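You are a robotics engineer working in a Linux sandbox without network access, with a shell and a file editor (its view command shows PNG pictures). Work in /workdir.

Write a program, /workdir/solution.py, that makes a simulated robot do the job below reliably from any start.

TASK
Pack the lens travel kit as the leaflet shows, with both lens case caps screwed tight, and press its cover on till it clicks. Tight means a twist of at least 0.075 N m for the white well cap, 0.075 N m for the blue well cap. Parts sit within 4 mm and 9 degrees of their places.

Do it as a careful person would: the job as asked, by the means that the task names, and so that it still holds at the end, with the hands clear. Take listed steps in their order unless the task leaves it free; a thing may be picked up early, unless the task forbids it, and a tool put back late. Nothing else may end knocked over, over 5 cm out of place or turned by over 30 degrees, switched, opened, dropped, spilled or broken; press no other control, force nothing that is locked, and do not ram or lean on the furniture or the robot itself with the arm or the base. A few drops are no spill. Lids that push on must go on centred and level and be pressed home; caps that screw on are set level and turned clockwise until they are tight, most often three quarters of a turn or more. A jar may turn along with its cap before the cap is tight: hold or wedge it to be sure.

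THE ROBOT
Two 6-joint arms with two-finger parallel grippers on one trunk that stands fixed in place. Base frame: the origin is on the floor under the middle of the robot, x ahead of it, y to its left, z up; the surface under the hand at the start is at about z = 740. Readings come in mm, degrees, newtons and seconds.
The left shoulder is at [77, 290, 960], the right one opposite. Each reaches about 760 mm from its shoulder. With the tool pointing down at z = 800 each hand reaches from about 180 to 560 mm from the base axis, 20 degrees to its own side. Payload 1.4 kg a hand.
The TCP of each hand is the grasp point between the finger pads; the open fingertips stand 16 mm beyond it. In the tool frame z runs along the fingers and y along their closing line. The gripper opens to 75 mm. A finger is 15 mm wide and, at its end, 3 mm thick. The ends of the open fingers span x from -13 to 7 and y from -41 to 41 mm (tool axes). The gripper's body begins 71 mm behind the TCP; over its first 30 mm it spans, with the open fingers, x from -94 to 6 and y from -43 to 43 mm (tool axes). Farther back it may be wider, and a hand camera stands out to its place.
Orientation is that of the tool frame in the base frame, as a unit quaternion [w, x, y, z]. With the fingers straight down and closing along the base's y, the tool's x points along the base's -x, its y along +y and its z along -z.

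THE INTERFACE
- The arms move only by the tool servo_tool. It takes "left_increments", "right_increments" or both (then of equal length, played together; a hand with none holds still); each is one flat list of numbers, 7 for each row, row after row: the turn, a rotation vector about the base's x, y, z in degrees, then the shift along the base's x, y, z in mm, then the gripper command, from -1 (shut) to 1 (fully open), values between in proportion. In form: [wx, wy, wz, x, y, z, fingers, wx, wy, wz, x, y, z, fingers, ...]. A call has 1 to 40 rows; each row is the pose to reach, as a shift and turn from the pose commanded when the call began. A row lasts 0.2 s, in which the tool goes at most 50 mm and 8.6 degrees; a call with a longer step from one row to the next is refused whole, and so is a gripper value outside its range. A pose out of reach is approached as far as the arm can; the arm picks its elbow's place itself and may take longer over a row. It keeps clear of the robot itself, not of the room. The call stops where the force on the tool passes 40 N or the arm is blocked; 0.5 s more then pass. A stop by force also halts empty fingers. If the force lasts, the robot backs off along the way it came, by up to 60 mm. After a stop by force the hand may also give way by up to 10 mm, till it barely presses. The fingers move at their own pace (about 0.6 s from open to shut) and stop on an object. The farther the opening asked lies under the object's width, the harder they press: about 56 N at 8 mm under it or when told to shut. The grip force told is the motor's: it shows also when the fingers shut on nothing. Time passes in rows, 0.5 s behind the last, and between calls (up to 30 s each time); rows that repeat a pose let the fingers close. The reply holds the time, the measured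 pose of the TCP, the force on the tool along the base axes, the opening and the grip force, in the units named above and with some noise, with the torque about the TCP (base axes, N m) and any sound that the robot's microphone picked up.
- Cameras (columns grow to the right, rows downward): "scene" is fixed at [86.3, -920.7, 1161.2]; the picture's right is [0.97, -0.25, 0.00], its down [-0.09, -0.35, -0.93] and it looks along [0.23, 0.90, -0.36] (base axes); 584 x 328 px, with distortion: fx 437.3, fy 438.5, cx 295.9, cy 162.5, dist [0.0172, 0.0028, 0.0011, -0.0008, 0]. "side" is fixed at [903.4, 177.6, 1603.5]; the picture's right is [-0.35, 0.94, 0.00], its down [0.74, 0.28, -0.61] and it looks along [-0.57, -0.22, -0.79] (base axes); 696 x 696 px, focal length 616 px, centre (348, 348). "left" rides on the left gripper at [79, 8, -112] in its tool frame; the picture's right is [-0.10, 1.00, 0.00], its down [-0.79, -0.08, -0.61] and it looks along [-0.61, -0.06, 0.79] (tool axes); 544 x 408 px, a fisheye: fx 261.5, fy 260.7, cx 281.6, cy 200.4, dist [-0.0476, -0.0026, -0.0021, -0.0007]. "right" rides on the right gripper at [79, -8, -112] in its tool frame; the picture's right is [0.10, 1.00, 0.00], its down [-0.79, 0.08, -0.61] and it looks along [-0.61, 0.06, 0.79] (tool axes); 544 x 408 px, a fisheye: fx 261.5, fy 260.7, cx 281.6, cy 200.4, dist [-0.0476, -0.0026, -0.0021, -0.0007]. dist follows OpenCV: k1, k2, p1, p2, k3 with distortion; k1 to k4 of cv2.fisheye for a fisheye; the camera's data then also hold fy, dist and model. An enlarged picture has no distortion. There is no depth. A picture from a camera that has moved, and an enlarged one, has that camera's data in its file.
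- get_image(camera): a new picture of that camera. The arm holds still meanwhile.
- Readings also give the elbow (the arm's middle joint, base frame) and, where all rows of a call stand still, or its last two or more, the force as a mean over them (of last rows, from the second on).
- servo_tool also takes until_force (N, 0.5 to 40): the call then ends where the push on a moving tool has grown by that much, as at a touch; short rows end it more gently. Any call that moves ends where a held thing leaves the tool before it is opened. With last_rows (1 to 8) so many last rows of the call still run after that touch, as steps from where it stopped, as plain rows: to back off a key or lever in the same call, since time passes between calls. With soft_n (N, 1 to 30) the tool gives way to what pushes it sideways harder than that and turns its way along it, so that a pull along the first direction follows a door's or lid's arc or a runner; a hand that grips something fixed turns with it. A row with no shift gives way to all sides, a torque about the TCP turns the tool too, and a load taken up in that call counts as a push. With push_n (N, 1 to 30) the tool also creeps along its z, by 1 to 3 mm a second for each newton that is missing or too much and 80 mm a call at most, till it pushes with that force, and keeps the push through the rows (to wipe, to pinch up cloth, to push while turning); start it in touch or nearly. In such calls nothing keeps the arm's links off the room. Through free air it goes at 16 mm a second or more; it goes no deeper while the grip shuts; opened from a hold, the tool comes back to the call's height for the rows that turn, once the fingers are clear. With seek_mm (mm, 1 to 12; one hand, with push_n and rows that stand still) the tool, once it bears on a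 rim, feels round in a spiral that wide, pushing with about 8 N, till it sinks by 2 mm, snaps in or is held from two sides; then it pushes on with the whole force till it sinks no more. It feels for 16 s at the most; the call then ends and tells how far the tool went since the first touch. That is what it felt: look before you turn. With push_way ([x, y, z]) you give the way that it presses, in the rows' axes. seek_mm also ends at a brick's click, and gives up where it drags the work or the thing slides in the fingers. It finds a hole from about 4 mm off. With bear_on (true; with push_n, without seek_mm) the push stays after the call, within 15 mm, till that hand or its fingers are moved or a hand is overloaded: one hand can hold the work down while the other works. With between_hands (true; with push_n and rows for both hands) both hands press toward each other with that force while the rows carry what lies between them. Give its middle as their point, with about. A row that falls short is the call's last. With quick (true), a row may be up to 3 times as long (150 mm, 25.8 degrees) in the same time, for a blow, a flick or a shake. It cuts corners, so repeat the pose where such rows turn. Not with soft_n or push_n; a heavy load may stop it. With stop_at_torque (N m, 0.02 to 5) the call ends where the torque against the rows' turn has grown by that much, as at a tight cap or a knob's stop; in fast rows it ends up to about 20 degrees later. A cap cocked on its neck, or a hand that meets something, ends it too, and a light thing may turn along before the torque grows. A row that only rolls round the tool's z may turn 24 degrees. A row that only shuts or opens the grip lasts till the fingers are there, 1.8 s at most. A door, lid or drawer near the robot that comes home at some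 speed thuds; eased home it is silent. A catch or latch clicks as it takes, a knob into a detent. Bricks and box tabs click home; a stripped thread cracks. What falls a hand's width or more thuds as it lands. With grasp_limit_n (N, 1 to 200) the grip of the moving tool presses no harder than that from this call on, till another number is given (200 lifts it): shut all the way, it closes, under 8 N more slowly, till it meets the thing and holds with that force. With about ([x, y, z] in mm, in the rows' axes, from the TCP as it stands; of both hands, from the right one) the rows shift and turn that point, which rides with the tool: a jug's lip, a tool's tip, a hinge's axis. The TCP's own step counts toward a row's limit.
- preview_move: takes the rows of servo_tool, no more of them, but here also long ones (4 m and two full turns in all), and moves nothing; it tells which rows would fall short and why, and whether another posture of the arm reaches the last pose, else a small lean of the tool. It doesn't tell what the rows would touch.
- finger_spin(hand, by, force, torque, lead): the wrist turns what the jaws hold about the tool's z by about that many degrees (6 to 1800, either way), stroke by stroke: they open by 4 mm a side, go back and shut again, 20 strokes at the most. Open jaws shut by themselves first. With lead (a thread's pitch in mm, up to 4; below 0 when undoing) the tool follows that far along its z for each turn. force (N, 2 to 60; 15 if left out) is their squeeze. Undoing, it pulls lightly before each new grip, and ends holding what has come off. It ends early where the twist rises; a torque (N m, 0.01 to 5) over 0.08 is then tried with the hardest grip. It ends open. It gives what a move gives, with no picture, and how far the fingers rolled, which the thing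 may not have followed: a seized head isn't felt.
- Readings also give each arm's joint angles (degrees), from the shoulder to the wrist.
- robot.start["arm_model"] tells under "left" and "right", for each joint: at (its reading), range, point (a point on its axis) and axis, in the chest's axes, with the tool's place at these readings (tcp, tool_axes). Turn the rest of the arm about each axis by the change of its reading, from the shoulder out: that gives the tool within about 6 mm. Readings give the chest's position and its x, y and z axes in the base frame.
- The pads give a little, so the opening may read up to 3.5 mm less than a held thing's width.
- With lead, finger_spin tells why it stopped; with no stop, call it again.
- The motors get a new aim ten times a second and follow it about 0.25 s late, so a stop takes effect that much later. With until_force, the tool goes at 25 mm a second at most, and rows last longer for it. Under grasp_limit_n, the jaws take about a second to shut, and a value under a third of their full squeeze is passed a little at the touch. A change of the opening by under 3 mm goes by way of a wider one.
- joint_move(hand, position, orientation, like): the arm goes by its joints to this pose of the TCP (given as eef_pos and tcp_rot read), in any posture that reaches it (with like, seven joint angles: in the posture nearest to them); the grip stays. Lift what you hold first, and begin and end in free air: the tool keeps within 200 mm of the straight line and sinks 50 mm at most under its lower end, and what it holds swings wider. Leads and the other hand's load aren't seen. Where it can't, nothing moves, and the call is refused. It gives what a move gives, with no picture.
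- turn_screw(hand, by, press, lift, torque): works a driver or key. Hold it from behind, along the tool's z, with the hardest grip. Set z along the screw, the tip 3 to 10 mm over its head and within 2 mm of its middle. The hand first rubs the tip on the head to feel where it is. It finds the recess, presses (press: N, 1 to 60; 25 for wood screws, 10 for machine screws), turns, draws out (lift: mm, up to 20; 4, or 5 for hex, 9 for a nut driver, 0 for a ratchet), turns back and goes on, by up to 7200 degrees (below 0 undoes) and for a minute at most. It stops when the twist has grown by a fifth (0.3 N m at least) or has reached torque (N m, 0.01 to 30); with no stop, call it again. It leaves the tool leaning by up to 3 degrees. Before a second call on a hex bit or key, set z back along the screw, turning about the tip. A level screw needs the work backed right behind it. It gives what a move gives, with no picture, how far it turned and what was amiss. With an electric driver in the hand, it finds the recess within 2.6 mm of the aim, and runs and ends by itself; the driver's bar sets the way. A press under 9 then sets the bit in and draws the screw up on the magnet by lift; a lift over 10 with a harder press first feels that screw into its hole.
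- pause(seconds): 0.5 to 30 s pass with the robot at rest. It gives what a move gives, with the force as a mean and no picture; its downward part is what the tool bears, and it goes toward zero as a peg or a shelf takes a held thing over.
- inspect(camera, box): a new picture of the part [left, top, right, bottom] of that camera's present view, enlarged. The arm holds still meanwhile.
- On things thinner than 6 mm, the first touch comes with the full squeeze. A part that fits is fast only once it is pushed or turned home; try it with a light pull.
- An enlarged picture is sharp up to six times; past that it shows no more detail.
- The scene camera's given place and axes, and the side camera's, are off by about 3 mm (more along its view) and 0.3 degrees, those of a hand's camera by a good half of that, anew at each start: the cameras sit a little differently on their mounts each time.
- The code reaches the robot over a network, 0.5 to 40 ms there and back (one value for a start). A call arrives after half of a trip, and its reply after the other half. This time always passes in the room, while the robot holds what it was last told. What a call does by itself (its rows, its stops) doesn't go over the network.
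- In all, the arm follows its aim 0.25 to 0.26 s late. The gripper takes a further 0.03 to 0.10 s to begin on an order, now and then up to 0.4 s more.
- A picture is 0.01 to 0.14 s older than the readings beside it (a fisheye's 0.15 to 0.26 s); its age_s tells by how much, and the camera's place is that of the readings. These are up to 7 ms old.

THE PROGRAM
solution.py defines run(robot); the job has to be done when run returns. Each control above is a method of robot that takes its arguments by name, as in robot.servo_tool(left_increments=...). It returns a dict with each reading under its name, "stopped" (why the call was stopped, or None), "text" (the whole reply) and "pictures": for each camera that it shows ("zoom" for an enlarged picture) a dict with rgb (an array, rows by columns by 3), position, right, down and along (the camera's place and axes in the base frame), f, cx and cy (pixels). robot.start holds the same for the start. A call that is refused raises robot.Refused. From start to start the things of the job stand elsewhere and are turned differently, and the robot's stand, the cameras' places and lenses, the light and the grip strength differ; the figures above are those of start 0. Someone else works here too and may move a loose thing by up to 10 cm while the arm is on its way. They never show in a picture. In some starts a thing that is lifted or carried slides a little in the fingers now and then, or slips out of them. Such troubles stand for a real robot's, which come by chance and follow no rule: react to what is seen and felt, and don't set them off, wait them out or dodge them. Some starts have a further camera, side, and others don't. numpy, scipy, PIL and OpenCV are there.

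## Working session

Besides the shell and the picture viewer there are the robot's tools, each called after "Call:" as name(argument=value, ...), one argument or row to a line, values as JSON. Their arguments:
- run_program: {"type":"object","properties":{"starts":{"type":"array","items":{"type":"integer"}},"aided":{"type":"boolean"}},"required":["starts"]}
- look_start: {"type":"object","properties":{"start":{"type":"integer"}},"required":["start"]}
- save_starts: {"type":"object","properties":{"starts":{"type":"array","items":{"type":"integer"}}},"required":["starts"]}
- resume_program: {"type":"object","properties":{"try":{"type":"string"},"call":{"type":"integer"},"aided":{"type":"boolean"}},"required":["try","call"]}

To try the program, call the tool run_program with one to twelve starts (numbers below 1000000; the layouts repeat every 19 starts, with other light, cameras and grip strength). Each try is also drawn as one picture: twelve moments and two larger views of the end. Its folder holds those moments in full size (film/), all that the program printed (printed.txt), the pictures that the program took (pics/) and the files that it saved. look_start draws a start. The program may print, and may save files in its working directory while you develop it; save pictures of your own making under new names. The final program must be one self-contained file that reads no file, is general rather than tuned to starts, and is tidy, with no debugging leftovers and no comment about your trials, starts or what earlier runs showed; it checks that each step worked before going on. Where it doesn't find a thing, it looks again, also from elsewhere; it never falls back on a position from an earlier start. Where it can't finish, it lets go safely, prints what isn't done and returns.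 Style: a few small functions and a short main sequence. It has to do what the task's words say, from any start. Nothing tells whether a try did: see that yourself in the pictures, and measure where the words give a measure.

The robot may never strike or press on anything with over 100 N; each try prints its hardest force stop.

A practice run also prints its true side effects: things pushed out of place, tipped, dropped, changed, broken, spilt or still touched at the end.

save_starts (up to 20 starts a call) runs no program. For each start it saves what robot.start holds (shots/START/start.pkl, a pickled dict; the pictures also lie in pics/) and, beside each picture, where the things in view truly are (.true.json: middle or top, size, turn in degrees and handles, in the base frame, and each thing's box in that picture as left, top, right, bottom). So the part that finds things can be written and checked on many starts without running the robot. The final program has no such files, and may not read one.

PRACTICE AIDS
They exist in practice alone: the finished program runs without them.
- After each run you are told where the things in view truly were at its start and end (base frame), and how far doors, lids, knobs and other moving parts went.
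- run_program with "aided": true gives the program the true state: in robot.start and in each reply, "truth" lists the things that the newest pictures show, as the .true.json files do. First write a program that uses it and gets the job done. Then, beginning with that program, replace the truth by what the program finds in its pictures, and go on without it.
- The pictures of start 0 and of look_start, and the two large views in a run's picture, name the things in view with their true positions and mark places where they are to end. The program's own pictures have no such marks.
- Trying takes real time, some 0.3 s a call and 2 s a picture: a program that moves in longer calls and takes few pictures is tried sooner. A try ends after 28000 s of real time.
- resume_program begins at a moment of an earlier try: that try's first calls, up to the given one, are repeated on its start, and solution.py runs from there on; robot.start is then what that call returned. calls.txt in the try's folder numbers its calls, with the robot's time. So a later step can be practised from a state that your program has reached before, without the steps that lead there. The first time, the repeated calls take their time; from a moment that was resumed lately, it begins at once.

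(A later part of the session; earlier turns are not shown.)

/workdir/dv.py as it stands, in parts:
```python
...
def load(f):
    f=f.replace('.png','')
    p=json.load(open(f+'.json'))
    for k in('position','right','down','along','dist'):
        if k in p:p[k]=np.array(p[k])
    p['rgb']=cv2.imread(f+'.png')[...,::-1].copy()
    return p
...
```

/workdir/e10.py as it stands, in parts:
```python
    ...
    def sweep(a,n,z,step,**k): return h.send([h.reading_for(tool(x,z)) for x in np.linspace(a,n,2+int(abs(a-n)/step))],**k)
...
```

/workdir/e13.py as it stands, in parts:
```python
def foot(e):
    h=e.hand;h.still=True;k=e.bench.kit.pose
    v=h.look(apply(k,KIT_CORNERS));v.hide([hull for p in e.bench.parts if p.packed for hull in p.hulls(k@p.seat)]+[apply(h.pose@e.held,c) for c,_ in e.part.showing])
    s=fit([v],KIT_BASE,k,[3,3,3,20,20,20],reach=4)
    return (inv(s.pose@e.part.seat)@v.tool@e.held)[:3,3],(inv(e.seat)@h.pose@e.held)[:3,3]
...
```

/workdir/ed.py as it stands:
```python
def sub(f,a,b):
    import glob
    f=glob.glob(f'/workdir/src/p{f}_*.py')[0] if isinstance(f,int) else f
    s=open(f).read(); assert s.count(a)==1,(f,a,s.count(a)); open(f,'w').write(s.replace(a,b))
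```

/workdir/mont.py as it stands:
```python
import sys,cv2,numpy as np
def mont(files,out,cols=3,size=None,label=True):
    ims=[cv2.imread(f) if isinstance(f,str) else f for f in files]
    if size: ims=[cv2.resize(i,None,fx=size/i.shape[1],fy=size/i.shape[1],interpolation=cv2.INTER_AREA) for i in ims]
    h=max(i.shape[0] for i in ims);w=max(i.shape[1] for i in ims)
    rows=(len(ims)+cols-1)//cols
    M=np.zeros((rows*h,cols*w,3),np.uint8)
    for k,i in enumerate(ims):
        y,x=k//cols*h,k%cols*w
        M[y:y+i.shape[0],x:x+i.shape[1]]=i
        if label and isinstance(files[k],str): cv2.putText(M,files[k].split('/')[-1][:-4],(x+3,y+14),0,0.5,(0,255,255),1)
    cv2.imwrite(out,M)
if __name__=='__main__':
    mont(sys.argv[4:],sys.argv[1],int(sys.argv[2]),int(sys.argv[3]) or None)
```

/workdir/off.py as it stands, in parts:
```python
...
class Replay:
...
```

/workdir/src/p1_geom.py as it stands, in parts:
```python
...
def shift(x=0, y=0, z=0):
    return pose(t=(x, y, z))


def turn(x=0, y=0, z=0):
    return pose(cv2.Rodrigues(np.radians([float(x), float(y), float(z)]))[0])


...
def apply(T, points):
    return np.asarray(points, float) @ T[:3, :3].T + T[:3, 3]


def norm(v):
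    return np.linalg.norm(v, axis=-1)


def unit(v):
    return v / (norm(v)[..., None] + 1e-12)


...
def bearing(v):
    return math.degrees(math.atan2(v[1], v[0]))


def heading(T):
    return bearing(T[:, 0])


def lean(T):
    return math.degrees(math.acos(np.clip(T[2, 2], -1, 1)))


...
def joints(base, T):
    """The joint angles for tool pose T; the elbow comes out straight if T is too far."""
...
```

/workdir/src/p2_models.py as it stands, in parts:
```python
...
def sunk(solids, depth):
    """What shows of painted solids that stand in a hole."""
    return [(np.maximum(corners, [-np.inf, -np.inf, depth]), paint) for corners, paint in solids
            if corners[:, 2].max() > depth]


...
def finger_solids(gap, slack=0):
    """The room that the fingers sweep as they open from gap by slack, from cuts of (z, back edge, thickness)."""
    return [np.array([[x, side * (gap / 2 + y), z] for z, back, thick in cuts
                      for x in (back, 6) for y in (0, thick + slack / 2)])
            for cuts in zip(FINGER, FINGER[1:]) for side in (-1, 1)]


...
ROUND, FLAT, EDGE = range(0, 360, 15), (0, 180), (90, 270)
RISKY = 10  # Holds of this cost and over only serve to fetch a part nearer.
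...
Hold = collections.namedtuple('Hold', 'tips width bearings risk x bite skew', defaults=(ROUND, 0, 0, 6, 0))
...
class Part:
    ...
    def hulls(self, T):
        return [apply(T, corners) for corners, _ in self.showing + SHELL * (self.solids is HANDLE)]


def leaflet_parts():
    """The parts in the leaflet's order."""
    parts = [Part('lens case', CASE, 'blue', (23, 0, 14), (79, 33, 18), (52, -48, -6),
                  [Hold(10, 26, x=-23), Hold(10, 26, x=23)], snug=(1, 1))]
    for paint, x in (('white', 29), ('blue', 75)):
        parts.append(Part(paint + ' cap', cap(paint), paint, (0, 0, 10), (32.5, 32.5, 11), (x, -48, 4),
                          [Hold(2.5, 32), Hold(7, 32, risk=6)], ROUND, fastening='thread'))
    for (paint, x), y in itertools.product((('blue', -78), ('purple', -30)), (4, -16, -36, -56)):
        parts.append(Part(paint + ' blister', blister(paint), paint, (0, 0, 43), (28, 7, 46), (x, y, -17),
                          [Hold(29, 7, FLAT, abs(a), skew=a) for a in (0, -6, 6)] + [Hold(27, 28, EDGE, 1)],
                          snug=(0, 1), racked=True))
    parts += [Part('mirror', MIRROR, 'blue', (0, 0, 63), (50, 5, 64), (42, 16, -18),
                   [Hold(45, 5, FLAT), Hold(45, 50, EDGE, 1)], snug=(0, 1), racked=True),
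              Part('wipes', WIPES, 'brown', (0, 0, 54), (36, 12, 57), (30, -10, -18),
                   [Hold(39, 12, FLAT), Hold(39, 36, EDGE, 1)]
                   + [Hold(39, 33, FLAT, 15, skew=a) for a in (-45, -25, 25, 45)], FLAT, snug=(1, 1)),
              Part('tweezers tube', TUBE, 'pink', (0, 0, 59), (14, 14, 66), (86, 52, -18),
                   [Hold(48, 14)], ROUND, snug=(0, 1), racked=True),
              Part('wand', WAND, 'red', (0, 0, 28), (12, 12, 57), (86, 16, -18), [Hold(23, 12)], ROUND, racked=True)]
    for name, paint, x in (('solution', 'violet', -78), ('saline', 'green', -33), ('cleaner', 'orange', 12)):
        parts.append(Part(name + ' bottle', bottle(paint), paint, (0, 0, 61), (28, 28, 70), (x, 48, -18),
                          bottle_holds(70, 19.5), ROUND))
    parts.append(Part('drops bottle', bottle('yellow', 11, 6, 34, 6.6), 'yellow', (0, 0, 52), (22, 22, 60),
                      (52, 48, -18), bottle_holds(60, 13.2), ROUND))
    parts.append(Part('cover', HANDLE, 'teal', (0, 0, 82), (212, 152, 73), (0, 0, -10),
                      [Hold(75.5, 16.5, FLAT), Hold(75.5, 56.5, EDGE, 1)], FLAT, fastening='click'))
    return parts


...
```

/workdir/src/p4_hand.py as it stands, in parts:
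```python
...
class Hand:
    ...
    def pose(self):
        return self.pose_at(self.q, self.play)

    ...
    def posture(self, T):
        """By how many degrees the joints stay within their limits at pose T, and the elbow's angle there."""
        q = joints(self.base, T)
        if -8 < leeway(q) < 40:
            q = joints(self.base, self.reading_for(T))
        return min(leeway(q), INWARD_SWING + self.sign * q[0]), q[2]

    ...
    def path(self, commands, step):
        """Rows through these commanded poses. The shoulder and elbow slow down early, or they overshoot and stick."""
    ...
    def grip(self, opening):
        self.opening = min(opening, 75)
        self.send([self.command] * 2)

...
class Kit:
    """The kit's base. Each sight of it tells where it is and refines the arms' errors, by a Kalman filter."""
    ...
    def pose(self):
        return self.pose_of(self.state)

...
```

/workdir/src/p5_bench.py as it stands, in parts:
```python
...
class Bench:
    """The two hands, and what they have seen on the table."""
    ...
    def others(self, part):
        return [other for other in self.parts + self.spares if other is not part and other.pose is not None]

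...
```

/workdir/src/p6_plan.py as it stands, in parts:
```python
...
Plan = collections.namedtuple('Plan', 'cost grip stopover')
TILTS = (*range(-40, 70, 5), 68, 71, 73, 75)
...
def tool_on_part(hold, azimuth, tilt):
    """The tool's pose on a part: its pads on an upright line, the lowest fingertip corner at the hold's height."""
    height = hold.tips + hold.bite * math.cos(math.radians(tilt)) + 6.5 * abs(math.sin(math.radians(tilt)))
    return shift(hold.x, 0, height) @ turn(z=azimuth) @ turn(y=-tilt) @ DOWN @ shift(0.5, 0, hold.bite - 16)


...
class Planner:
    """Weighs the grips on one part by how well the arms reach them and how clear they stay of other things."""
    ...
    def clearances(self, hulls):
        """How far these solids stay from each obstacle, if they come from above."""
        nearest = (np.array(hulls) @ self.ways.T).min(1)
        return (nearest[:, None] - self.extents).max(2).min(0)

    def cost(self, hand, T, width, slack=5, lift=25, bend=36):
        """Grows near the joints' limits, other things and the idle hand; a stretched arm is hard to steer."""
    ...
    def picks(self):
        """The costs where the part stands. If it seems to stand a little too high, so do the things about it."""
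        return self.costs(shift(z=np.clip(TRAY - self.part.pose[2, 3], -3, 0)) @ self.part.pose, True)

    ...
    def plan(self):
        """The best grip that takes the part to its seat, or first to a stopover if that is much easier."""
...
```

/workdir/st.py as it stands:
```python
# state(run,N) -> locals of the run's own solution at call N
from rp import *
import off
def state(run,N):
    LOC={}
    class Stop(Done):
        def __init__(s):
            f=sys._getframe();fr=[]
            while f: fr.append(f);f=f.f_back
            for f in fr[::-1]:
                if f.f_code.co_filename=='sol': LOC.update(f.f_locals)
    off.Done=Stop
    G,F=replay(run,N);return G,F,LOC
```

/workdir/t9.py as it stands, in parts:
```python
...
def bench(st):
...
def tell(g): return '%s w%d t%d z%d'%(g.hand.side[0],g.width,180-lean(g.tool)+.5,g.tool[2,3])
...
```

```bash
cd /workdir && cat > sb.py <<'EOF'
# saved_bench(run,N): the bench of a run at call N, rebuilt with the current source
from st import *
def saved_bench(run,N):
    f=f'tmp/bench_{run}_{N}.pkl'
    if not os.path.exists(f):
        G,F,L=state(run,N);b=L['bench'];p=L.get('part')
        if p is not None and p.pose is None and 'T' in L: p.pose=L['T']
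        pickle.dump(dict(kit=b.kit.state,tray=b.tray,parts=[(q.pose,q.packed,q.seat) for q in b.parts+b.spares],i=b.parts.index(p)),open(f,'wb'))
    D=pickle.load(open(f,'rb'));b=Bench(Replay(run,1));b.kit=Kit(b.hands,np.eye(4));b.kit.state=D['kit'];b.tray=D['tray']
    for h,e in zip(b.hands,D['kit'][:46].reshape(2,23)): h.errors=e
    for q,(T,pk,seat) in zip(b.parts+b.spares,D['parts']):
        q.pose,q.packed,q.seat=T,pk,seat
        if pk: q.showing=sunk(q.solids,-q.seat[2,3])
    return b,b.parts[D['i']]
def breakdown(b,p,n=8):
    P=Planner(b,p);c=P.picks()
    names=['beam','col','col']+[o.name for o in b.others(p) for h in o.hulls(o.pose)]+['w']*4+['rack','floor','leaf','kit','table']
    for i in np.argsort(c.ravel())[:n]:
        ix=np.unravel_index(i,c.shape);g=P.grip(ix);T=p.pose@g.reach
        cl=P.clearances(apply(T,finger_solids(g.width,11)+g.hand.body));j=np.argsort(cl)[:3]
        print(c[ix].round(),tuple(p.holds[ix[1]])[:2],p.holds[ix[1]][5:],TILTS[ix[2]],ix[3]*15,np.round(g.hand.posture(T)),' '.join('%s %.1f'%(names[k],cl[k]) for k in j))
EOF
cat > q.py <<'EOF'
from sb import *
b,p=saved_bench('035_start66',588)
p.holds=p.holds[:2]+[Hold(t, 33, FLAT, 15, skew=a,bite=bi) for a in (25, 35,45) for t in (39,43,46) for bi in (6,)]
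breakdown(b,p,12)
EOF
time python3 q.py; grep -n -A14 "== wipes" runs/026_start9/printed.txt | cut -c1-170 | head -50
```

```text
end: Stop()
30.0 (46, 33) (6, 45) 65 180 [22. 41.] w 0.0 floor 8.0 table 12.0
36.0 (46, 33) (6, 35) 65 180 [19. 38.] w 0.1 leaf 1.4 floor 8.1
209.0 (43, 33) (6, 35) 65 180 [19. 38.] w -2.9 leaf 1.3 floor 5.1
216.0 (43, 33) (6, 45) 65 180 [22. 41.] w -3.0 floor 5.0 table 9.0
5603.0 (39, 33) (6, 45) 65 180 [22. 41.] w -6.3 floor 1.0 table 5.0
9907.0 (39, 33) (6, 35) 65 180 [19. 38.] w -6.9 floor 1.1 leaf 1.3
18454.0 (46, 33) (6, 35) 68 180 [26. 45.] w -7.5 floor 0.3 leaf 0.9
18495.0 (46, 33) (6, 45) 68 180 [28. 47.] w -7.5 floor 0.3 table 4.2
236321.0 (43, 33) (6, 45) 68 180 [28. 47.] w -10.1 floor -2.6 table 1.2
334638.0 (43, 33) (6, 35) 68 180 [26. 45.] w -10.4 floor -2.6 leaf 0.9
927215.0 (39, 33) (6, 45) 68 180 [27. 46.] w -11.4 floor -6.4 table -2.8
6065964.0 (46, 33) (6, 45) 71 180 [32. 51.] w -13.3 floor -6.4 table -3.6
386:== wipes 587 right cost 53.8 width 33 tilt 60 z 52 [ 787.23 -348.98  741.72] HOP
387-     rest right [ 0.11  0.12  0.44 -1.3   3.58  3.49] e 39
388-     pre 1.00 0.88 [ 0.06  0.06  5.24  2.3  -1.37 -1.42] z 740.3
389-     rest right [-0.2  -0.52 -0.6   0.05 -1.11  2.57] e 29
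390-     pre 1.00 0.91 [-0.02  0.17  1.29  2.01 -0.32 -0.21] z 740.1
391:== wipes 593 right cost 80.0 width 33 tilt 60 z 52 [ 791.53 -350.67  740.09] HOP
392-     rest right [ 0.12  0.56 -0.39 -1.34  0.66 -5.1 ] e 40
393-     pre 1.00 0.90 [ 0.02 -0.   -1.13 -0.83  0.26 -0.47] z 739.6
394-     rest right [-0.11 -0.57  0.48  1.46 -0.91  2.49] e 22
395-     pre 1.00 0.86 [ 0.19 -0.22 -0.84 -3.05  0.13  2.3 ] z 741.9
396-     settle [ -3.03   3.94 -13.64] e 32
397-     settle [ 0.78  3.72 -6.64] e 36
398-     settle [-1.31  3.75 -3.91] e 34
399-     settle [-1.44  2.44 -1.29] e 34
400-     settle [ 0.8  -0.07  1.71] e 36
401-     gap 11.0 53.0
402-     rest right [-0.48  0.38  0.14  1.43 -0.9  -1.44] e 113
403-     rest right [ 0.15 -0.37  0.17 -0.75 -2.35  3.2 ] e 73
404-     rest right [-0.3   0.34  0.42 -0.01  2.02 -2.73] e 96
405-     rest right [ 0.52 -0.13 -0.25 -2.15  0.98  1.59] e 81
--
426:== wipes 651 right cost 0.8 width 12 tilt 5 z 55 [ 457.88 -299.73  742.52] 
427-     rest left [ 0.39 -0.01  0.25  2.64  0.2   1.27] e 129
428-     rest right [ 0.35  0.2   0.01 -2.83  0.61 -0.83] e 82
429-     pre 1.00 1.00 [-0.22 -0.19  0.56  1.04  1.43  1.11] z 743.6
430-     rest right [ 0.11 -0.42 -0.2   0.35  0.84  1.75] e 91
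431-     pre 1.00 1.00 [-0.02  0.04  0.04  0.02  0.08 -0.13] z 743.5
432-     settle [-1.03 -0.92 -0.61] e 95
433-     gap 11.0 52.9
434-     rest right [ 0.17 -0.1  -0.04  0.56 -0.62  0.87] e 42
435-     kit right 1.00 810 [-0.03 -0.05  0.04  0.29  0.67  0.28]
436-     seen 0.91 [65] [-0.37  2.39 -0.02 -0.44  0.36  0.17]
437-     rest right [ 0.15  0.11  0.1  -0.49  0.73  0.94] e 62
438-     kit right 0.94 566 [ 0.05 -0.01  0.09 -0.45  0.27 -0.39]
439-     kit left 0.82 234 [-0.01 -0.03  0.16 -0.79  1.98  0.98]
440-     seen 0.74 [66, 74] [ 0.61 -2.38 -0.01  0.09 -0.32  0.08]
real	2m1.520s
user	1m57.351s
sys	0m0.994s
```

```bash
cd /workdir && python3 - <<'EOF'
from ed import sub
sub(2,"[Hold(39, 33, FLAT, 15, skew=a)","[Hold(46, 33, FLAT, 15, skew=a)")
EOF
ls shots/10/pics; ls -d runs/*_start{10,29,48,67,55} 2>/dev/null; python3 - <<'EOF'
import json,glob,numpy as np
for st in range(19):
    T={}
    for f in glob.glob(f'/workdir/shots/{st}/pics/*.true.json'):
        d=json.load(open(f))
        d=d['things'] if isinstance(d,dict) and 'things' in d else d
        for t in d: T[t['name']]=t
    o=[]
    for n,t in T.items():
        p=t.get('middle') or t.get('top')
        r=min(np.hypot(p[0]-60,p[1]+300),np.hypot(p[0]-60,p[1]-300))
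        if r>660: o.append('%s %s r%.0f'%(n,p,r))
    print(st,o)
EOF
```

```text
000_left.json
000_left.png
000_left.true.json
000_right.json
000_right.png
000_right.true.json
000_scene.json
000_scene.png
000_scene.true.json
000_side.json
000_side.png
000_side.true.json
runs/015_start10
runs/024_start10
runs/025_start10
runs/026_start10
runs/027_start10
runs/027_start29
runs/028_start29
runs/029_start10
runs/029_start29
runs/030_start10
runs/031_start55
runs/034_start55Traceback (most recent call last):
  File "<stdin>", line 11, in <module>
TypeError: 'NoneType' object is not subscriptable
```

```bash
cd /workdir && python3 mont.py tmp/s.png 2 800 shots/10/pics/*scene.png shots/10/pics/*right.png $(ls shots/10/pics/*side.png shots/29/pics/*side.png 2>/dev/null | head -1); cat res.py e13.py e12.py | head -90
```

```text
# res.py run call files... : builds a solution.py that continues from that call; restore(robot) -> bench, errand
from st import *
import base64,subprocess,zlib
run,N=sys.argv[1],int(sys.argv[2]);cf=f'tmp/state_{run}_{N}.py'
if not os.path.exists(cf):
    OBJ={}
    class Stop(Done):
        def __init__(s):
            f=sys._getframe()
            while f:
                if f.f_code.co_filename=='sol':
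                    for v in f.f_locals.values(): OBJ[type(v).__name__]=v
                f=f.f_back
    off.Done=Stop;G,F=replay(run,N);b=OBJ['Bench']
    for h in b.hands: h.lens={k:v for k,v in h.lens.items() if k!='rgb'};h.reply={}
    names={id(v):k for k,v in G.items() if isinstance(v,(type,list,range,tuple)) and len(k)>2 and k[0]!='_'};names[id(b.hands[0].robot)]='REC'
    class P(pickle.Pickler):
        def persistent_id(s,o): return names.get(id(o))
    f=io.BytesIO();P(f).dump((b,OBJ.get('Errand')))
    open(cf,'w').write("""

def restore(robot):
    import pickle,base64,zlib,io
    class U(pickle.Unpickler):
        def persistent_load(s,k): return globals()[k]
    return U(io.BytesIO(zlib.decompress(base64.b64decode(%r)))).load()
"""%base64.b64encode(zlib.compress(f.getvalue())))
subprocess.run(['./build.sh',cf,*sys.argv[3:],'rec.py'])

class Echo:
    Refused=Replay.Refused
    def __init__(s,L,n):
        s.start=s.r=unpack([l for l in L[:n+1] if 'time' in l[2]][-1][2]);s.T={k:read_pose(s.r,k) for k in('left','right')};s.pic=unpack([l for l in L[:n+1] if l[0]=='inspect'][-1][2])
    def inspect(s,**k): return s.pic
    def preview_move(s,**k): return s.r
    def get_image(s,**k): return s.r
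    def pause(s,**k): return s.r
    def servo_tool(s,**k):
        s.r=dict(s.r)
        for side in s.T:
            if side+'_increments' in k:
                R=np.reshape(k[side+'_increments'],(-1,7));P=[s.T[side]]+[changed(s.T[side],r[:6]) for r in R]
                assert max(norm(change(a,b)[:3]) for a,b in zip(P,P[1:]))<8.6 and len(R)<=40
                s.T[side]=T=P[-1];x,y,z,w=Rotation.from_matrix(T[:3,:3]).as_quat();s.r[side+'_eef_pos']=T[:3,3].tolist();s.r[side+'_tcp_rot']=[w,x,y,z]
        return s.r
G={};exec(compile(open('solution.py').read().split('import pickle, traceback')[0],'new','exec'),G);E=Echo(read_log(run),N);E.n=0;G['REC']=E
try:
    with contextlib.redirect_stdout(io.StringIO()) as o: G['run'](E)
except G['Trouble'] as e: print('smoke trouble',e)
print('smoke ok',o.getvalue()[:200])


def foot(e):
    h=e.hand;h.still=True;k=e.bench.kit.pose
    v=h.look(apply(k,KIT_CORNERS));v.hide([hull for p in e.bench.parts if p.packed for hull in p.hulls(k@p.seat)]+[apply(h.pose@e.held,c) for c,_ in e.part.showing])
    s=fit([v],KIT_BASE,k,[3,3,3,20,20,20],reach=4)
    return (inv(s.pose@e.part.seat)@v.tool@e.held)[:3,3],(inv(e.seat)@h.pose@e.held)[:3,3]
def staged(e,way,stages,every=True,step=3.5):
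    h=e.hand;depth=-e.part.seat[2,3];way=np.array(way,float)
    h.move(*(e.over_seat(depth+z)@inv(e.held) for z in(25,8)),step=12);h.rest()
    aim=e.over_seat(depth)
    def tool(depth,leaning,short):
        tilt=np.degrees(np.cross([0,0,1],1.4*leaning*way/e.part.size))
        return aim@shift(*-short*way)@shift(z=-depth)@turn(*tilt)@inv(e.held)
    print('PECK',way,'hover',*foot(e),'q',h.q.round())
    for *stage,on,down in stages:
        h.play_out(h.pushing(tool(*stage),aim[:3,:3]@(on*unit(way)-[0,0,down])),step=step)
        t,s=foot(e);print('  ',stage,on,down,'true',t,'est',s,'dq',(h.q-joints(h.base,h.command)).round(1))
    h.move(shift(z=5+(aim-h.pose@e.held)[2,3])@h.pose,step=6)
def probe(robot,h):
    for y in(-150,-330,-450):
        for spin in(0,60,-90):
            for z in(760,800,840,880):
                rows=[[*change(h.command,shift(x,y,z)@turn(z=spin)@DOWN),1] for x in range(330,130,-5)]
                try: t=robot.preview_move(right_increments=np.ravel(rows).tolist())['text']
                except robot.Refused as r: t='REFUSED'+str(r)
                print('PROBE',y,spin,z,t[:300].replace('\n','|'))
def run(robot):
    b,e=restore(robot)
    e.held=inv(e.hand.pose)@e.measure(lambda:e.hand.pose@e.held,[.5,3,.1,2,1,2]).pose
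    probe(robot,b.hands[0])
    S=[(-8,1,2.3,0,0),(6,1,2.3,0,.4),(6,1,0,3,1),(6,0,0,1.5,2.5),(7,0,0,0,4)]
    for w in(-1,-1,1,1): staged(e,[0,w,0],S)
    S=[(-8,1,4,0,0),(2,1,4,0,0),(6,1,4,0,0),(6,1,0,1,0),(6,1,0,2,0),(6,1,0,3,0),(6,1,0,4,0),(6,1,0,5,0),(3,1,0,5,0),(6,0,0,1.5,2.5)]
    for w in(-1,1): staged(e,[0,w,0],S)
    S=[(-8,2,4,0,0),(2,2,4,0,0),(6,2,4,0,0),(6,2,0,1,0),(6,2,0,2,0),(6,2,0,3,0),(6,2,0,4,0),(6,1,0,3,1),(6,0,0,1.5,2.5)]
    for w in(-1,-1): staged(e,[0,w,0],S)


def truth(name):
```

View /workdir/tmp/s.png

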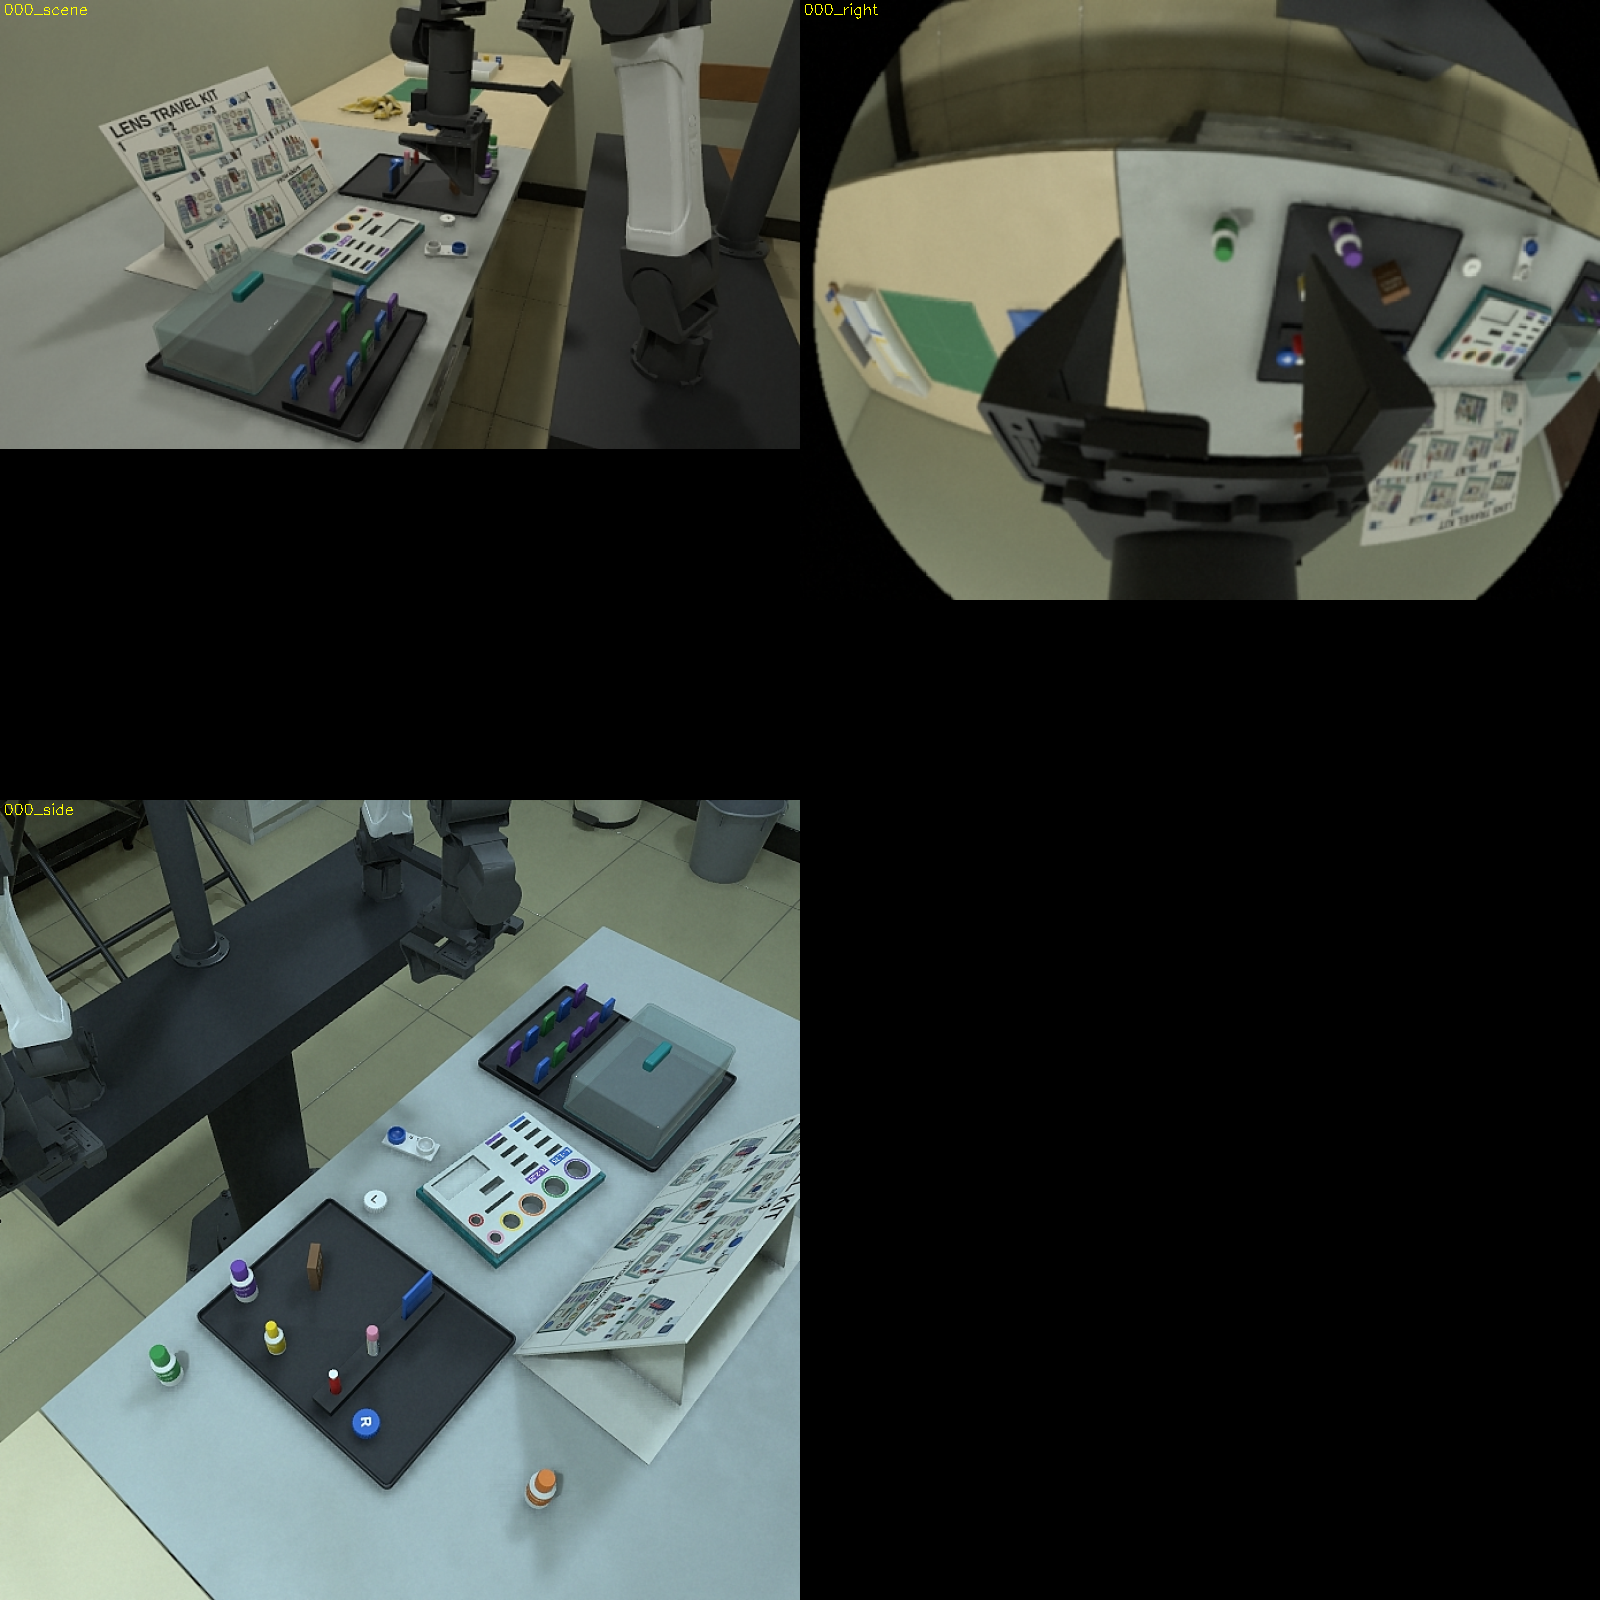

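```bash
cd /workdir && cat > q.py <<'EOF'
from sb import *
S=pickle.load(open('shots/10/start.pkl','rb'))['pictures']
def ray(c,u):
    p=S[c];return np.array(p['position'],float),np.array(p['along'])+(u[0]-p['cx'])/p['f']*np.array(p['right'])+(u[1]-p['cy'])/p['f']*np.array(p['down'])
def on(c,u,z):
    o,d=ray(c,u);return (o+d*(z-o[2])/d[2]).round()
k=696/800
for n,u,z in(('foot',(515,554),740),('base',(650,663),740),('bottle',(546,676),810),('traycorner',(515,538),750),('traycorner2',(388,688),750)): print(n,on('side',np.array(u)*k,z))
A=np.zeros((3,3));B=np.zeros(3)
for c,u in(('side',np.array([685,540])*k),('scene',np.array([268,67])*584/800)):
    o,d=ray(c,u);d=unit(d);P=np.eye(3)-np.outer(d,d);A+=P;B+=P@o
print('top',np.linalg.solve(A,B).round())
import t9
for st in (10,17):
    b=t9.bench(st);print(st,'tray',b.tray[:3,3].round(),heading(b.tray),b.hands[0].errors.round(1))
    p=max([p for p in b.parts if 'bottle' in p.name],key=lambda p:norm(p.pose[:2,3]-[60,-300]));print(p.name,p.pose[:3,3].round())
    for q in b.parts[:15]: q.pose=None
    T=p.pose
    for dx,dy in((0,0),(10,0),(20,0),(30,0),(40,0),(30,-100),(50,-125),(30,25)):
        p.pose=shift(-dx,dy)@T;print(dx,dy,end=' ');breakdown(b,p,1)
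EOF
time python3 q.py
```

```text
foot [ 694. -168.  740.]
base [ 886. -175.  740.]
bottle [ 810. -286.  810.]
traycorner [ 683. -156.  750.]
traycorner2 [ 685. -390.  750.]
top [ 844. -177. 1006.]
10 tray [ 534. -267.  740.] 1.129161065915028 [  0.3   0.3  -1.6  -2.1   1.1   2.   -0.   -0.3   0.2 -11.3   1.   -1.4  -0.   -0.    0.7   0.6   0.4  -0.5   0.1   0.2  -0.1   0.7   1. ]
cleaner bottle [ 818. -283.  739.]
0 0 inf (51, 19.5) (6, 0) -40 0 [-5. 14.] table 47.6 w 83.7 w 84.0
10 0 26.0 (61, 19.5) (0, 0) 73 90 [15. 34.] floor 1.8 table 5.8 w 23.8
20 0 13.0 (59, 19.5) (3, 0) 71 90 [19. 38.] floor 4.9 table 8.9 rack 28.6
30 0 7.0 (51, 19.5) (6, 0) 68 90 [20. 39.] floor 4.7 table 8.7 rack 19.0
40 0 5.0 (51, 19.5) (6, 0) 65 90 [23. 42.] rack 11.6 floor 12.5 table 16.5
30 -100 12.0 (59, 19.5) (3, 0) 71 75 [21. 40.] floor 4.9 table 8.9 w 19.8
50 -125 4.0 (51, 19.5) (6, 0) 65 90 [24. 43.] w 11.3 table 16.5 floor 16.5
30 25 8.0 (51, 19.5) (6, 0) 68 90 [18. 37.] floor 4.7 table 8.7 rack 19.5
17 tray [ 526. -259.  740.] 1.6867850851790678 [-0.1  0.2 -0.3  2.1  0.1 -3.2 -0.1 -0.5 -0.   8.5  2.8 -0.8  0.1 -0.1 -1.   0.9 -1.1  0.1  0.1  0.1 -0.1  0.6  1. ]
saline bottle [ 826. -244.  740.]
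0 0 29.0 (61, 19.5) (0, 0) 71 90 [10. 29.] w 2.9 floor 8.0 table 12.0
10 0 13.0 (59, 19.5) (3, 0) 71 90 [19. 38.] floor 6.0 w 9.0 table 10.0
20 0 7.0 (51, 19.5) (6, 0) 68 90 [20. 39.] floor 5.7 table 9.7 w 17.3
30 0 5.0 (51, 19.5) (6, 0) 65 90 [23. 42.] floor 13.6 table 17.6 w 30.8
40 0 4.0 (51, 19.5) (6, 0) 65 90 [31. 50.] floor 13.6 table 17.6 rack 26.2
30 -100 5.0 (51, 19.5) (6, 0) 65 75 [22. 41.] floor 13.6 table 17.6 w 30.5
50 -125 4.0 (51, 19.5) (6, 0) 60 75 [26. 45.] w 20.6 rack 26.0 floor 26.9
30 25 5.0 (51, 19.5) (6, 0) 65 90 [20. 39.] leaf 12.1 floor 13.6 table 17.6
real	0m28.138s
user	0m27.895s
sys	0m0.125s
```

```bash
cd /workdir && cat ed.py && python3 - <<'EOF'
from ed import sub
sub(6,'''    def best_seat(self''','''    def nudge(self, far):
        """The best grip and stroke to nudge a far thing nearer with the flat of the part, held out on edge and aslant.

        The stroke is the tool's poses before and after, from the far thing's foot.
        """
        picks, plans = self.picks(), [Plan(np.inf, None, None)]
        for index, side, dip, angle in itertools.product(np.argwhere(picks < RISKY), (-1, 1), (20, 30), FLAT):
            grip = self.grip(index)
            slant = turn(z=bearing(far.pose[:3, 3] - grip.hand.base) + 45 * side)
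            blade = turn(y=dip - 90) @ shift(self.part.size[0] / 2) @ turn(z=angle) @ grip.tool
            stroke = [slant @ shift(10, side * way, 4) @ blade for way in (-32, 35)]
            costs = [self.cost(grip.hand, shift(*far.pose[:3, 3]) @ T, grip.width, 0, 75) for T in stroke]
            plans.append(Plan(picks[tuple(index)] + max(costs), grip, stroke))
        return min(plans, key=lambda plan: plan.cost)

    def best_seat(self''')
EOF
cat > q.py <<'EOF'
from sb import *
import t9
for st in range(19):
    if st not in t9.LAY: continue
    b=t9.bench(st);o=[]
    for p in b.parts[15:19]:
        e=max(h.posture(shift(*p.pose[:3,3])@tool_on_part(p.holds[0],bearing(p.pose[:3,3]-h.base),68))[1] for h in b.hands)
        if e<70:o.append((p.name,round(e)))
    if o:print(st,o)
for st in (10,17):
    b=t9.bench(st)
    p=max([p for p in b.parts if 'bottle' in p.name],key=lambda p:norm(p.pose[:2,3]-[60,-300]));print(p.name,p.pose[:3,3].round())
    for q in b.parts[:12]: q.pose=None
    w=b.parts[12];T=p.pose;p.pose=None;P=Planner(b,w);names=['beam','col','col']+[o.name for o in b.others(w) for h in o.hulls(o.pose)]+['w']*4+['rack','floor','leaf','kit','table'];p.pose=T
    t0=time.time();c,g,S=P.nudge(p);print(w.pose[:3,3],heading(w.pose),c,t9.tell(g),time.time()-t0,joints(g.hand.base,w.pose@g.tool).round())
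    for U in S:
        U=shift(*T[:3,3])@U;cl=P.clearances(apply(U,finger_solids(g.width,0)+g.hand.body));j=np.argsort(cl)[:3]
        print(U[:3,3].round(),180-lean(U),joints(g.hand.base,U).round(),np.round(g.hand.posture(U)),' '.join('%s %.1f'%(names[k],cl[k]) for k in j))
EOF
time python3 q.py
```

```text
def sub(f,a,b):
    import glob
    f=glob.glob(f'/workdir/src/p{f}_*.py')[0] if isinstance(f,int) else f
    s=open(f).read(); assert s.count(a)==1,(f,a,s.count(a)); open(f,'w').write(s.replace(a,b))
9 [('cleaner bottle', 62)]
10 [('cleaner bottle', 14)]
17 [('saline bottle', 14)]
cleaner bottle [ 818. -283.  739.]Traceback (most recent call last):
  File "/workdir/q.py", line 15, in <module>
    t0=time.time();c,g,S=P.nudge(p);print(w.pose[:3,3],heading(w.pose),c,t9.tell(g),time.time()-t0,joints(g.hand.base,w.pose@g.tool).round())
                                                                         ~~~~~~~^^^
  File "/workdir/t9.py", line 13, in tell
    def tell(g): return '%s w%d t%d z%d'%(g.hand.side[0],g.width,180-lean(g.tool)+.5,g.tool[2,3])
                                          ^^^^^^
AttributeError: 'NoneType' object has no attribute 'hand'

real	0m1.836s
user	0m1.725s
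sys	0m0.136s
```

```bash
cd /workdir && cat > q.py <<'EOF'
from sb import *
import t9
for st in (10,17):
    b=t9.bench(st)
    p=max([p for p in b.parts if 'bottle' in p.name],key=lambda p:norm(p.pose[:2,3]-[60,-300]));print(p.name,p.pose[:3,3].round())
    for q in b.parts[:12]: q.pose=None
    w=b.parts[12];T=p.pose;p.pose=None;P=Planner(b,w);names=['beam','col','col']+[o.name for o in b.others(w) for h in o.hulls(o.pose)]+['w']*4+['rack','floor','leaf','kit','table'];p.pose=T
    pk=P.picks();print(w.pose[:3,3],heading(w.pose));print(np.minimum(pk[0,1][:,[6,18]].T,999).round())
    h=b.hands[0]
    for t0 in (-40,-30,-15,0,15,30,45):
      for slant in (30,40):
        R=[]
        for side,dip,angle in itertools.product((-1,1),(12,20,30),FLAT):
            tool=tool_on_part(w.holds[1],90,t0)
            S=[shift(*T[:3,3])@turn(z=bearing(T[:3,3]-h.base)+slant*side)@shift(10,side*way,4)@turn(y=dip-90)@shift(18)@turn(z=angle)@tool for way in(-32,35)]
            cl=P.clearances(np.concatenate([apply(U,finger_solids(36,0)+h.body) for U in S]));j=np.argsort(cl)[:2]
            R.append((h.posture(S[0])[1],side,dip,angle,[round(min(P.cost(h,U,36,0,75),9999)) for U in S],joints(h.base,S[0]).round(),' '.join('%s %.1f'%(names[k],cl[k]) for k in j)))
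        for r in sorted(R,key=lambda r:-r[0])[:2]:
            if r[0]>15: print(t0,slant,round(r[0]),*r[1:])
EOF
time python3 q.py
```

```text
cleaner bottle [ 818. -283.  739.]
[ 446.38 -249.34  744.88] 126.79394787152225
[[999. 999. 999. 999. 999. 999. 999. 999. 999. 999. 999. 999. 999. 999. 999. 999. 999. 999. 999. 999. 999. 999. 999. 999. 999. 999.]
 [999. 999. 999. 999. 999.   2.   1.   1.   1.   1.   1.   1.   1.   2.   2.   2.   2.   3.   4.   5.   7.  17. 999. 999. 999. 999.]]
-30 30 29 -1 12 180 [9999, 9999] [  1.  94.  41. -34.  -1.  96.] wand -33.1 tweezers tube -27.0
-30 30 28 1 12 0 [9999, 9999] [  1.  94.  41. -34.   1. -96.] tweezers tube -27.3 tweezers tube -18.9
-30 40 19 -1 12 180 [9999, 9999] [  4.  96.  37. -32.  12.  98.] tweezers tube -15.3 tweezers tube -15.1
-30 40 18 1 12 0 [9999, 9999] [ -2.  96.  37. -32. -12. -98.] tweezers tube -35.3 tweezers tube -25.4
-15 30 35 -1 12 180 [9999, 9999] [  6.  92.  44. -34.  19.  97.] tweezers tube -24.3 tweezers tube -17.5
-15 30 35 1 12 0 [9999, 9999] [ -3.  92.  44. -34. -19. -97.] tweezers tube -36.1 tweezers tube -20.9
45 30 36 -1 12 0 [9999, 9999] [  5.  92.  45. -38. -12. -83.] tweezers tube -23.2 tweezers tube -17.2
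45 30 36 1 12 180 [9999, 9999] [ -3.  92.  45. -38.  12.  83.] tweezers tube -26.8 tweezers tube -19.5
saline bottle [ 826. -244.  740.]
[ 336.3  -283.57  740.22] 110.46925528597335
[[999. 999. 999. 999. 999. 999. 999. 999. 999. 999. 999. 999. 999. 999. 999. 999. 999. 999. 999. 999. 999. 999. 999. 999. 999. 999.]
 [999. 999. 999. 123.   2.   1.   1.   1.   1.   1.   1.   2.   3.   9. 999. 999. 999. 999. 999. 999. 999. 999. 999. 999. 999. 999.]]
-40 30 25 1 12 0 [9999, 9999] [  7. 107.  14. -22.  13. -96.] leaf -38.2 w -17.5
-40 30 25 -1 12 180 [9999, 9999] [  1. 107.  14. -22. -13.  96.] wand -17.2 wand -16.5
-40 40 31 1 12 0 [9999, 9999] [  4. 107.  14. -22.   1. -98.] w -22.4 leaf -18.0
-40 40 31 -1 12 180 [9999, 9999] [  4. 107.  14. -22.  -1.  98.] w -20.2 wand -14.9
-30 30 41 1 12 0 [9999, 9999] [  4.  99.  30. -29.   1. -96.] leaf -23.7 w -17.2
-30 30 41 -1 12 180 [9999, 9999] [  4.  99.  30. -29.  -1.  96.] wand -22.6 wand -18.8
-30 40 38 -1 12 180 [9711, 9999] [  7. 102.  24. -25.  12.  98.] tweezers tube -36.4 tweezers tube -21.8
-30 40 38 1 12 0 [9823, 9999] [  1. 102.  24. -25. -12. -98.] w -18.9 tweezers tube -18.4
-15 30 45 -1 12 180 [2712, 9999] [  9.  95.  35. -29.  19.  97.] tweezers tube -31.3 tweezers tube -16.1
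-15 30 45 1 12 0 [4075, 9999] [ -0.  95.  35. -29. -19. -97.] tweezers tube -29.6 tweezers tube -14.4
-15 40 30 -1 12 180 [9999, 9999] [ 12. 105.  14. -16.  31. 100.] leaf -28.4 w -13.1
-15 40 30 1 12 0 [2916, 9999] [  -3.  105.   14.  -16.  -31. -100.] w -13.1 wand -11.8
0 30 32 -1 12 180 [9999, 9999] [ 13. 105.  14. -13.  38. 100.] leaf -35.6 w -7.9
0 30 31 1 12 0 [170, 9999] [  -5.  105.   14.  -13.  -38. -100.] wand -13.1 w -7.9
30 30 37 -1 12 0 [9999, 9999] [ 13. 102.  21. -23.   8. -83.] leaf -57.8 w -6.9
30 30 36 1 12 180 [474, 9999] [ -4. 102.  21. -23.  -8.  83.] tweezers tube -18.9 tweezers tube -14.4
45 30 46 -1 12 0 [9999, 9999] [  8.  96.  37. -33. -12. -83.] leaf -38.9 tweezers tube -21.6
45 30 45 1 12 180 [9999, 9999] [  0.  96.  37. -33.  12.  83.] tweezers tube -10.6 tweezers tube -10.6
45 40 33 -1 20 0 [9999, 4295] [ 10. 102.  14. -12.  -1. -76.] leaf -56.6 tweezers tube -6.1
45 40 33 -1 12 0 [9999, 9999] [ 11. 106.  14. -22.   1. -81.] leaf -61.8 tweezers tube -15.0
real	0m3.098s
user	0m3.147s
sys	0m0.065s
```

```bash
cd /workdir && python3 - <<'EOF'
from ed import sub
s=open('src/p6_plan.py').read()
a=s.index('    def nudge(');b=s.index('    def best_seat(')
sub(6,s[a:b],'''    def sweep(self, far):
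        """The best grip and stroke to sweep a far thing nearer with the part's flat side, low down and from the wrist.

        The stroke holds the tool's poses, from the far thing's foot.
        """
        picks, width, plans = self.picks(), self.part.size[0], [Plan(np.inf, None, None)]
        for index, side, slope, angle in itertools.product(np.argwhere(picks < 50), (-1, 1), (12, 15, 18, 23), FLAT):
            grip = self.grip(index)
            wrist = turn(z=bearing(far.pose[:3, 3] - grip.hand.base)) @ shift(-180, -30 * side, 3)
            blade = shift(196 - width) @ turn(y=-slope) @ shift(width / 2) @ turn(z=angle)
            stroke = [wrist @ turn(z=side * swing) @ blade @ grip.tool for swing in range(0, 41, 10)]
            cost = max(self.cost(grip.hand, shift(*far.pose[:3, 3]) @ T, grip.width, 0, bend=28) for T in stroke)
            plans.append(Plan(picks[tuple(index)] + cost, grip, stroke))
        return min(plans, key=lambda plan: plan.cost)

''')
sub(2,'''for a in (-45, -25, 25, 45)], FLAT''','''for a in (-45, -25, 25, 45)]
                   + [Hold(45, 12, FLAT, RISKY, x) for x in (-12, 12)], FLAT''')
EOF
cat > q.py <<'EOF'
from sb import *
import t9
for st in (10,17):
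    b=t9.bench(st)
    p=max([p for p in b.parts if 'bottle' in p.name],key=lambda p:norm(p.pose[:2,3]-[60,-300]));print(p.name,p.pose[:3,3].round())
    for q in b.parts[:12]: q.pose=None
    w=b.parts[12];T=p.pose;p.pose=None;P=Planner(b,w);names=['beam','col','col']+[o.name for o in b.others(w) for h in o.hulls(o.pose)]+['w']*4+['rack','floor','leaf','kit','table']
    pk=P.picks();print(np.minimum(pk[0,6:][:,8:21,[0,12]].transpose(0,2,1).reshape(4,-1),999).round())
    for dx in (0,4,8):
      p.pose=shift(dx)@T
      t0=time.time();c,g,S=P.sweep(p)
      if g is None: print('none');continue
      print(dx,w.pose[:3,3],heading(w.pose),c,t9.tell(g),g.tool[:3,3],time.time()-t0,joints(g.hand.base,w.pose@g.tool).round())
      for U in S[::2]:
        U=shift(*p.pose[:3,3])@U;cl=P.clearances(apply(U,finger_solids(g.width,0)+g.hand.body));j=np.argsort(cl)[:3]
        print(U[:3,3].round(),round(180-lean(U)),joints(g.hand.base,U).round(),np.round(g.hand.posture(U)),' '.join('%s %.1f'%(names[k],cl[k]) for k in j))
EOF
time python3 q.py
```

```text
cleaner bottle [ 818. -283.  739.]
[[999. 999. 999. 999. 999. 999. 999. 999. 999. 999. 999. 999. 999.]
 [ 10.  10.  10.  10.  10.  11.  11.  11.  11.  12.  12.  13.  13.]
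 [ 15. 999. 999. 999. 999. 999. 999. 999. 999. 999. 999. 999. 999.]
 [ 10.  10.  10.  10.  10.  11.  11.  11.  11.  12.  12.  13.  13.]]
0 [ 446.38 -249.34  744.88] 126.79394787152225 21.85487850111853 r w12 t50 z59 [19.98 -0.   59.88] 9.973640203475952 [ 25.  29. 119.  19.  48.  72.]
[ 778. -314.  798.] 68 [ -2.  77.  48. -13.  -3.  -1.] [20. 39.] floor 1.3 table 5.3 rack 19.2
[ 769. -266.  798.] 68 [ -2.  77.  48. -11. -21.  -9.] [20. 39.] floor 1.3 table 5.3 rack 18.7
[ 744. -225.  798.] 68 [ -2.  77.  46.  -4. -39. -19.] [17. 36.] floor 1.3 table 5.3 rack 21.2
4 [ 446.38 -249.34  744.88] 126.79394787152225 26.07034017515894 r w12 t45 z60 [19.42 -0.   60.56] 10.04735779762268 [ 23.  28. 117.  21.  43.  70.]
[ 778. -314.  797.] 68 [ -2.  77.  48. -13.  -3.  -1.] [21. 40.] floor 0.2 table 4.2 rack 18.6
[ 769. -268.  797.] 68 [ -2.  77.  48. -11. -21.  -9.] [20. 39.] floor 0.2 table 4.2 rack 18.4
[ 744. -228.  797.] 68 [ -2.  77.  45.  -4. -39. -19.] [16. 35.] floor 0.2 table 4.2 rack 21.7
8 [ 446.38 -249.34  744.88] 126.79394787152225 31.732201902550358 r w12 t45 z60 [19.42 -0.   60.56] 9.799468755722046 [ 23.  28. 117.  21.  43.  70.]
[ 782. -314.  797.] 68 [ -2.  78.  45. -12.  -3.  -1.] [16. 35.] floor 0.2 table 4.2 rack 22.6
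[ 773. -268.  797.] 68 [ -2.  78.  45.  -9. -21.  -9.] [15. 34.] floor 0.2 table 4.2 rack 22.4
[ 748. -228.  797.] 68 [ -2.  79.  42.  -2. -39. -19.] [10. 29.] floor 0.2 table 4.2 rack 25.7
saline bottle [ 826. -244.  740.]
[[ 10.  10.  10.  11.  12.  15. 999. 999. 999. 999. 999. 999. 999.]
 [ 10.  10.  10.  10.  11.  11.  11.  11.  12.  12.  12.  13.  14.]
 [ 10.  10.  10.  10.  11.  12.  14. 999. 999. 999. 999. 999. 999.]
 [ 10.  10.  10.  10.  11.  11.  11.  11.  12.  12.  13.  15. 999.]]
0 [ 336.3  -283.57  740.22] 110.46925528597335 13.748673661741066 r w12 t40 z61 [18.81 -0.   61.11] 8.510501384735107 [ 23.  16. 134.  32.  40.  93.]
[ 779. -217.  799.] 63 [ 7. 83. 32.  3.  3.  1.] [23. 42.] leaf 12.5 floor 14.1 table 18.1
[ 774. -264.  799.] 63 [ 7. 83. 31.  5. 20. 11.] [22. 41.] floor 14.1 table 18.1 rack 24.4
[ 754. -306.  799.] 63 [ 7. 84. 27. 14. 37. 23.] [20. 39.] floor 14.1 table 18.1 rack 23.0
4 [ 336.3  -283.57  740.22] 110.46925528597335 16.14774950964189 r w12 t40 z61 [18.81 -0.   61.11] 8.26598048210144 [ 23.  16. 134.  32.  40.  93.]
[ 783. -217.  799.] 63 [ 7. 86. 24.  6.  3.  1.] [19. 38.] leaf 9.6 floor 14.1 table 18.1
[ 778. -264.  799.] 63 [ 7. 87. 23.  9. 20. 11.] [18. 37.] floor 14.1 table 18.1 rack 27.9
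[ 758. -306.  799.] 63 [ 7. 90. 14. 20. 37. 23.] [15. 34.] floor 14.1 table 18.1 rack 26.4
8 [ 336.3  -283.57  740.22] 110.46925528597335 19.397083876829576 r w12 t50 z59 [19.98 -0.   59.88] 8.29517126083374 [ 29.  21. 132.  36.  49. 103.]
[ 791. -217.  799.] 68 [ 7. 85. 31. -4.  3.  1.] [22. 41.] floor 2.4 table 6.4 leaf 6.9
[ 786. -265.  799.] 68 [ 7. 85. 30. -1. 21.  9.] [21. 40.] floor 2.4 table 6.4 w 20.1
[ 765. -309.  799.] 68 [ 7. 87. 25.  7. 39. 19.] [19. 38.] floor 2.4 table 6.4 w 19.4
real	0m57.266s
user	0m56.478s
sys	0m0.118s
```

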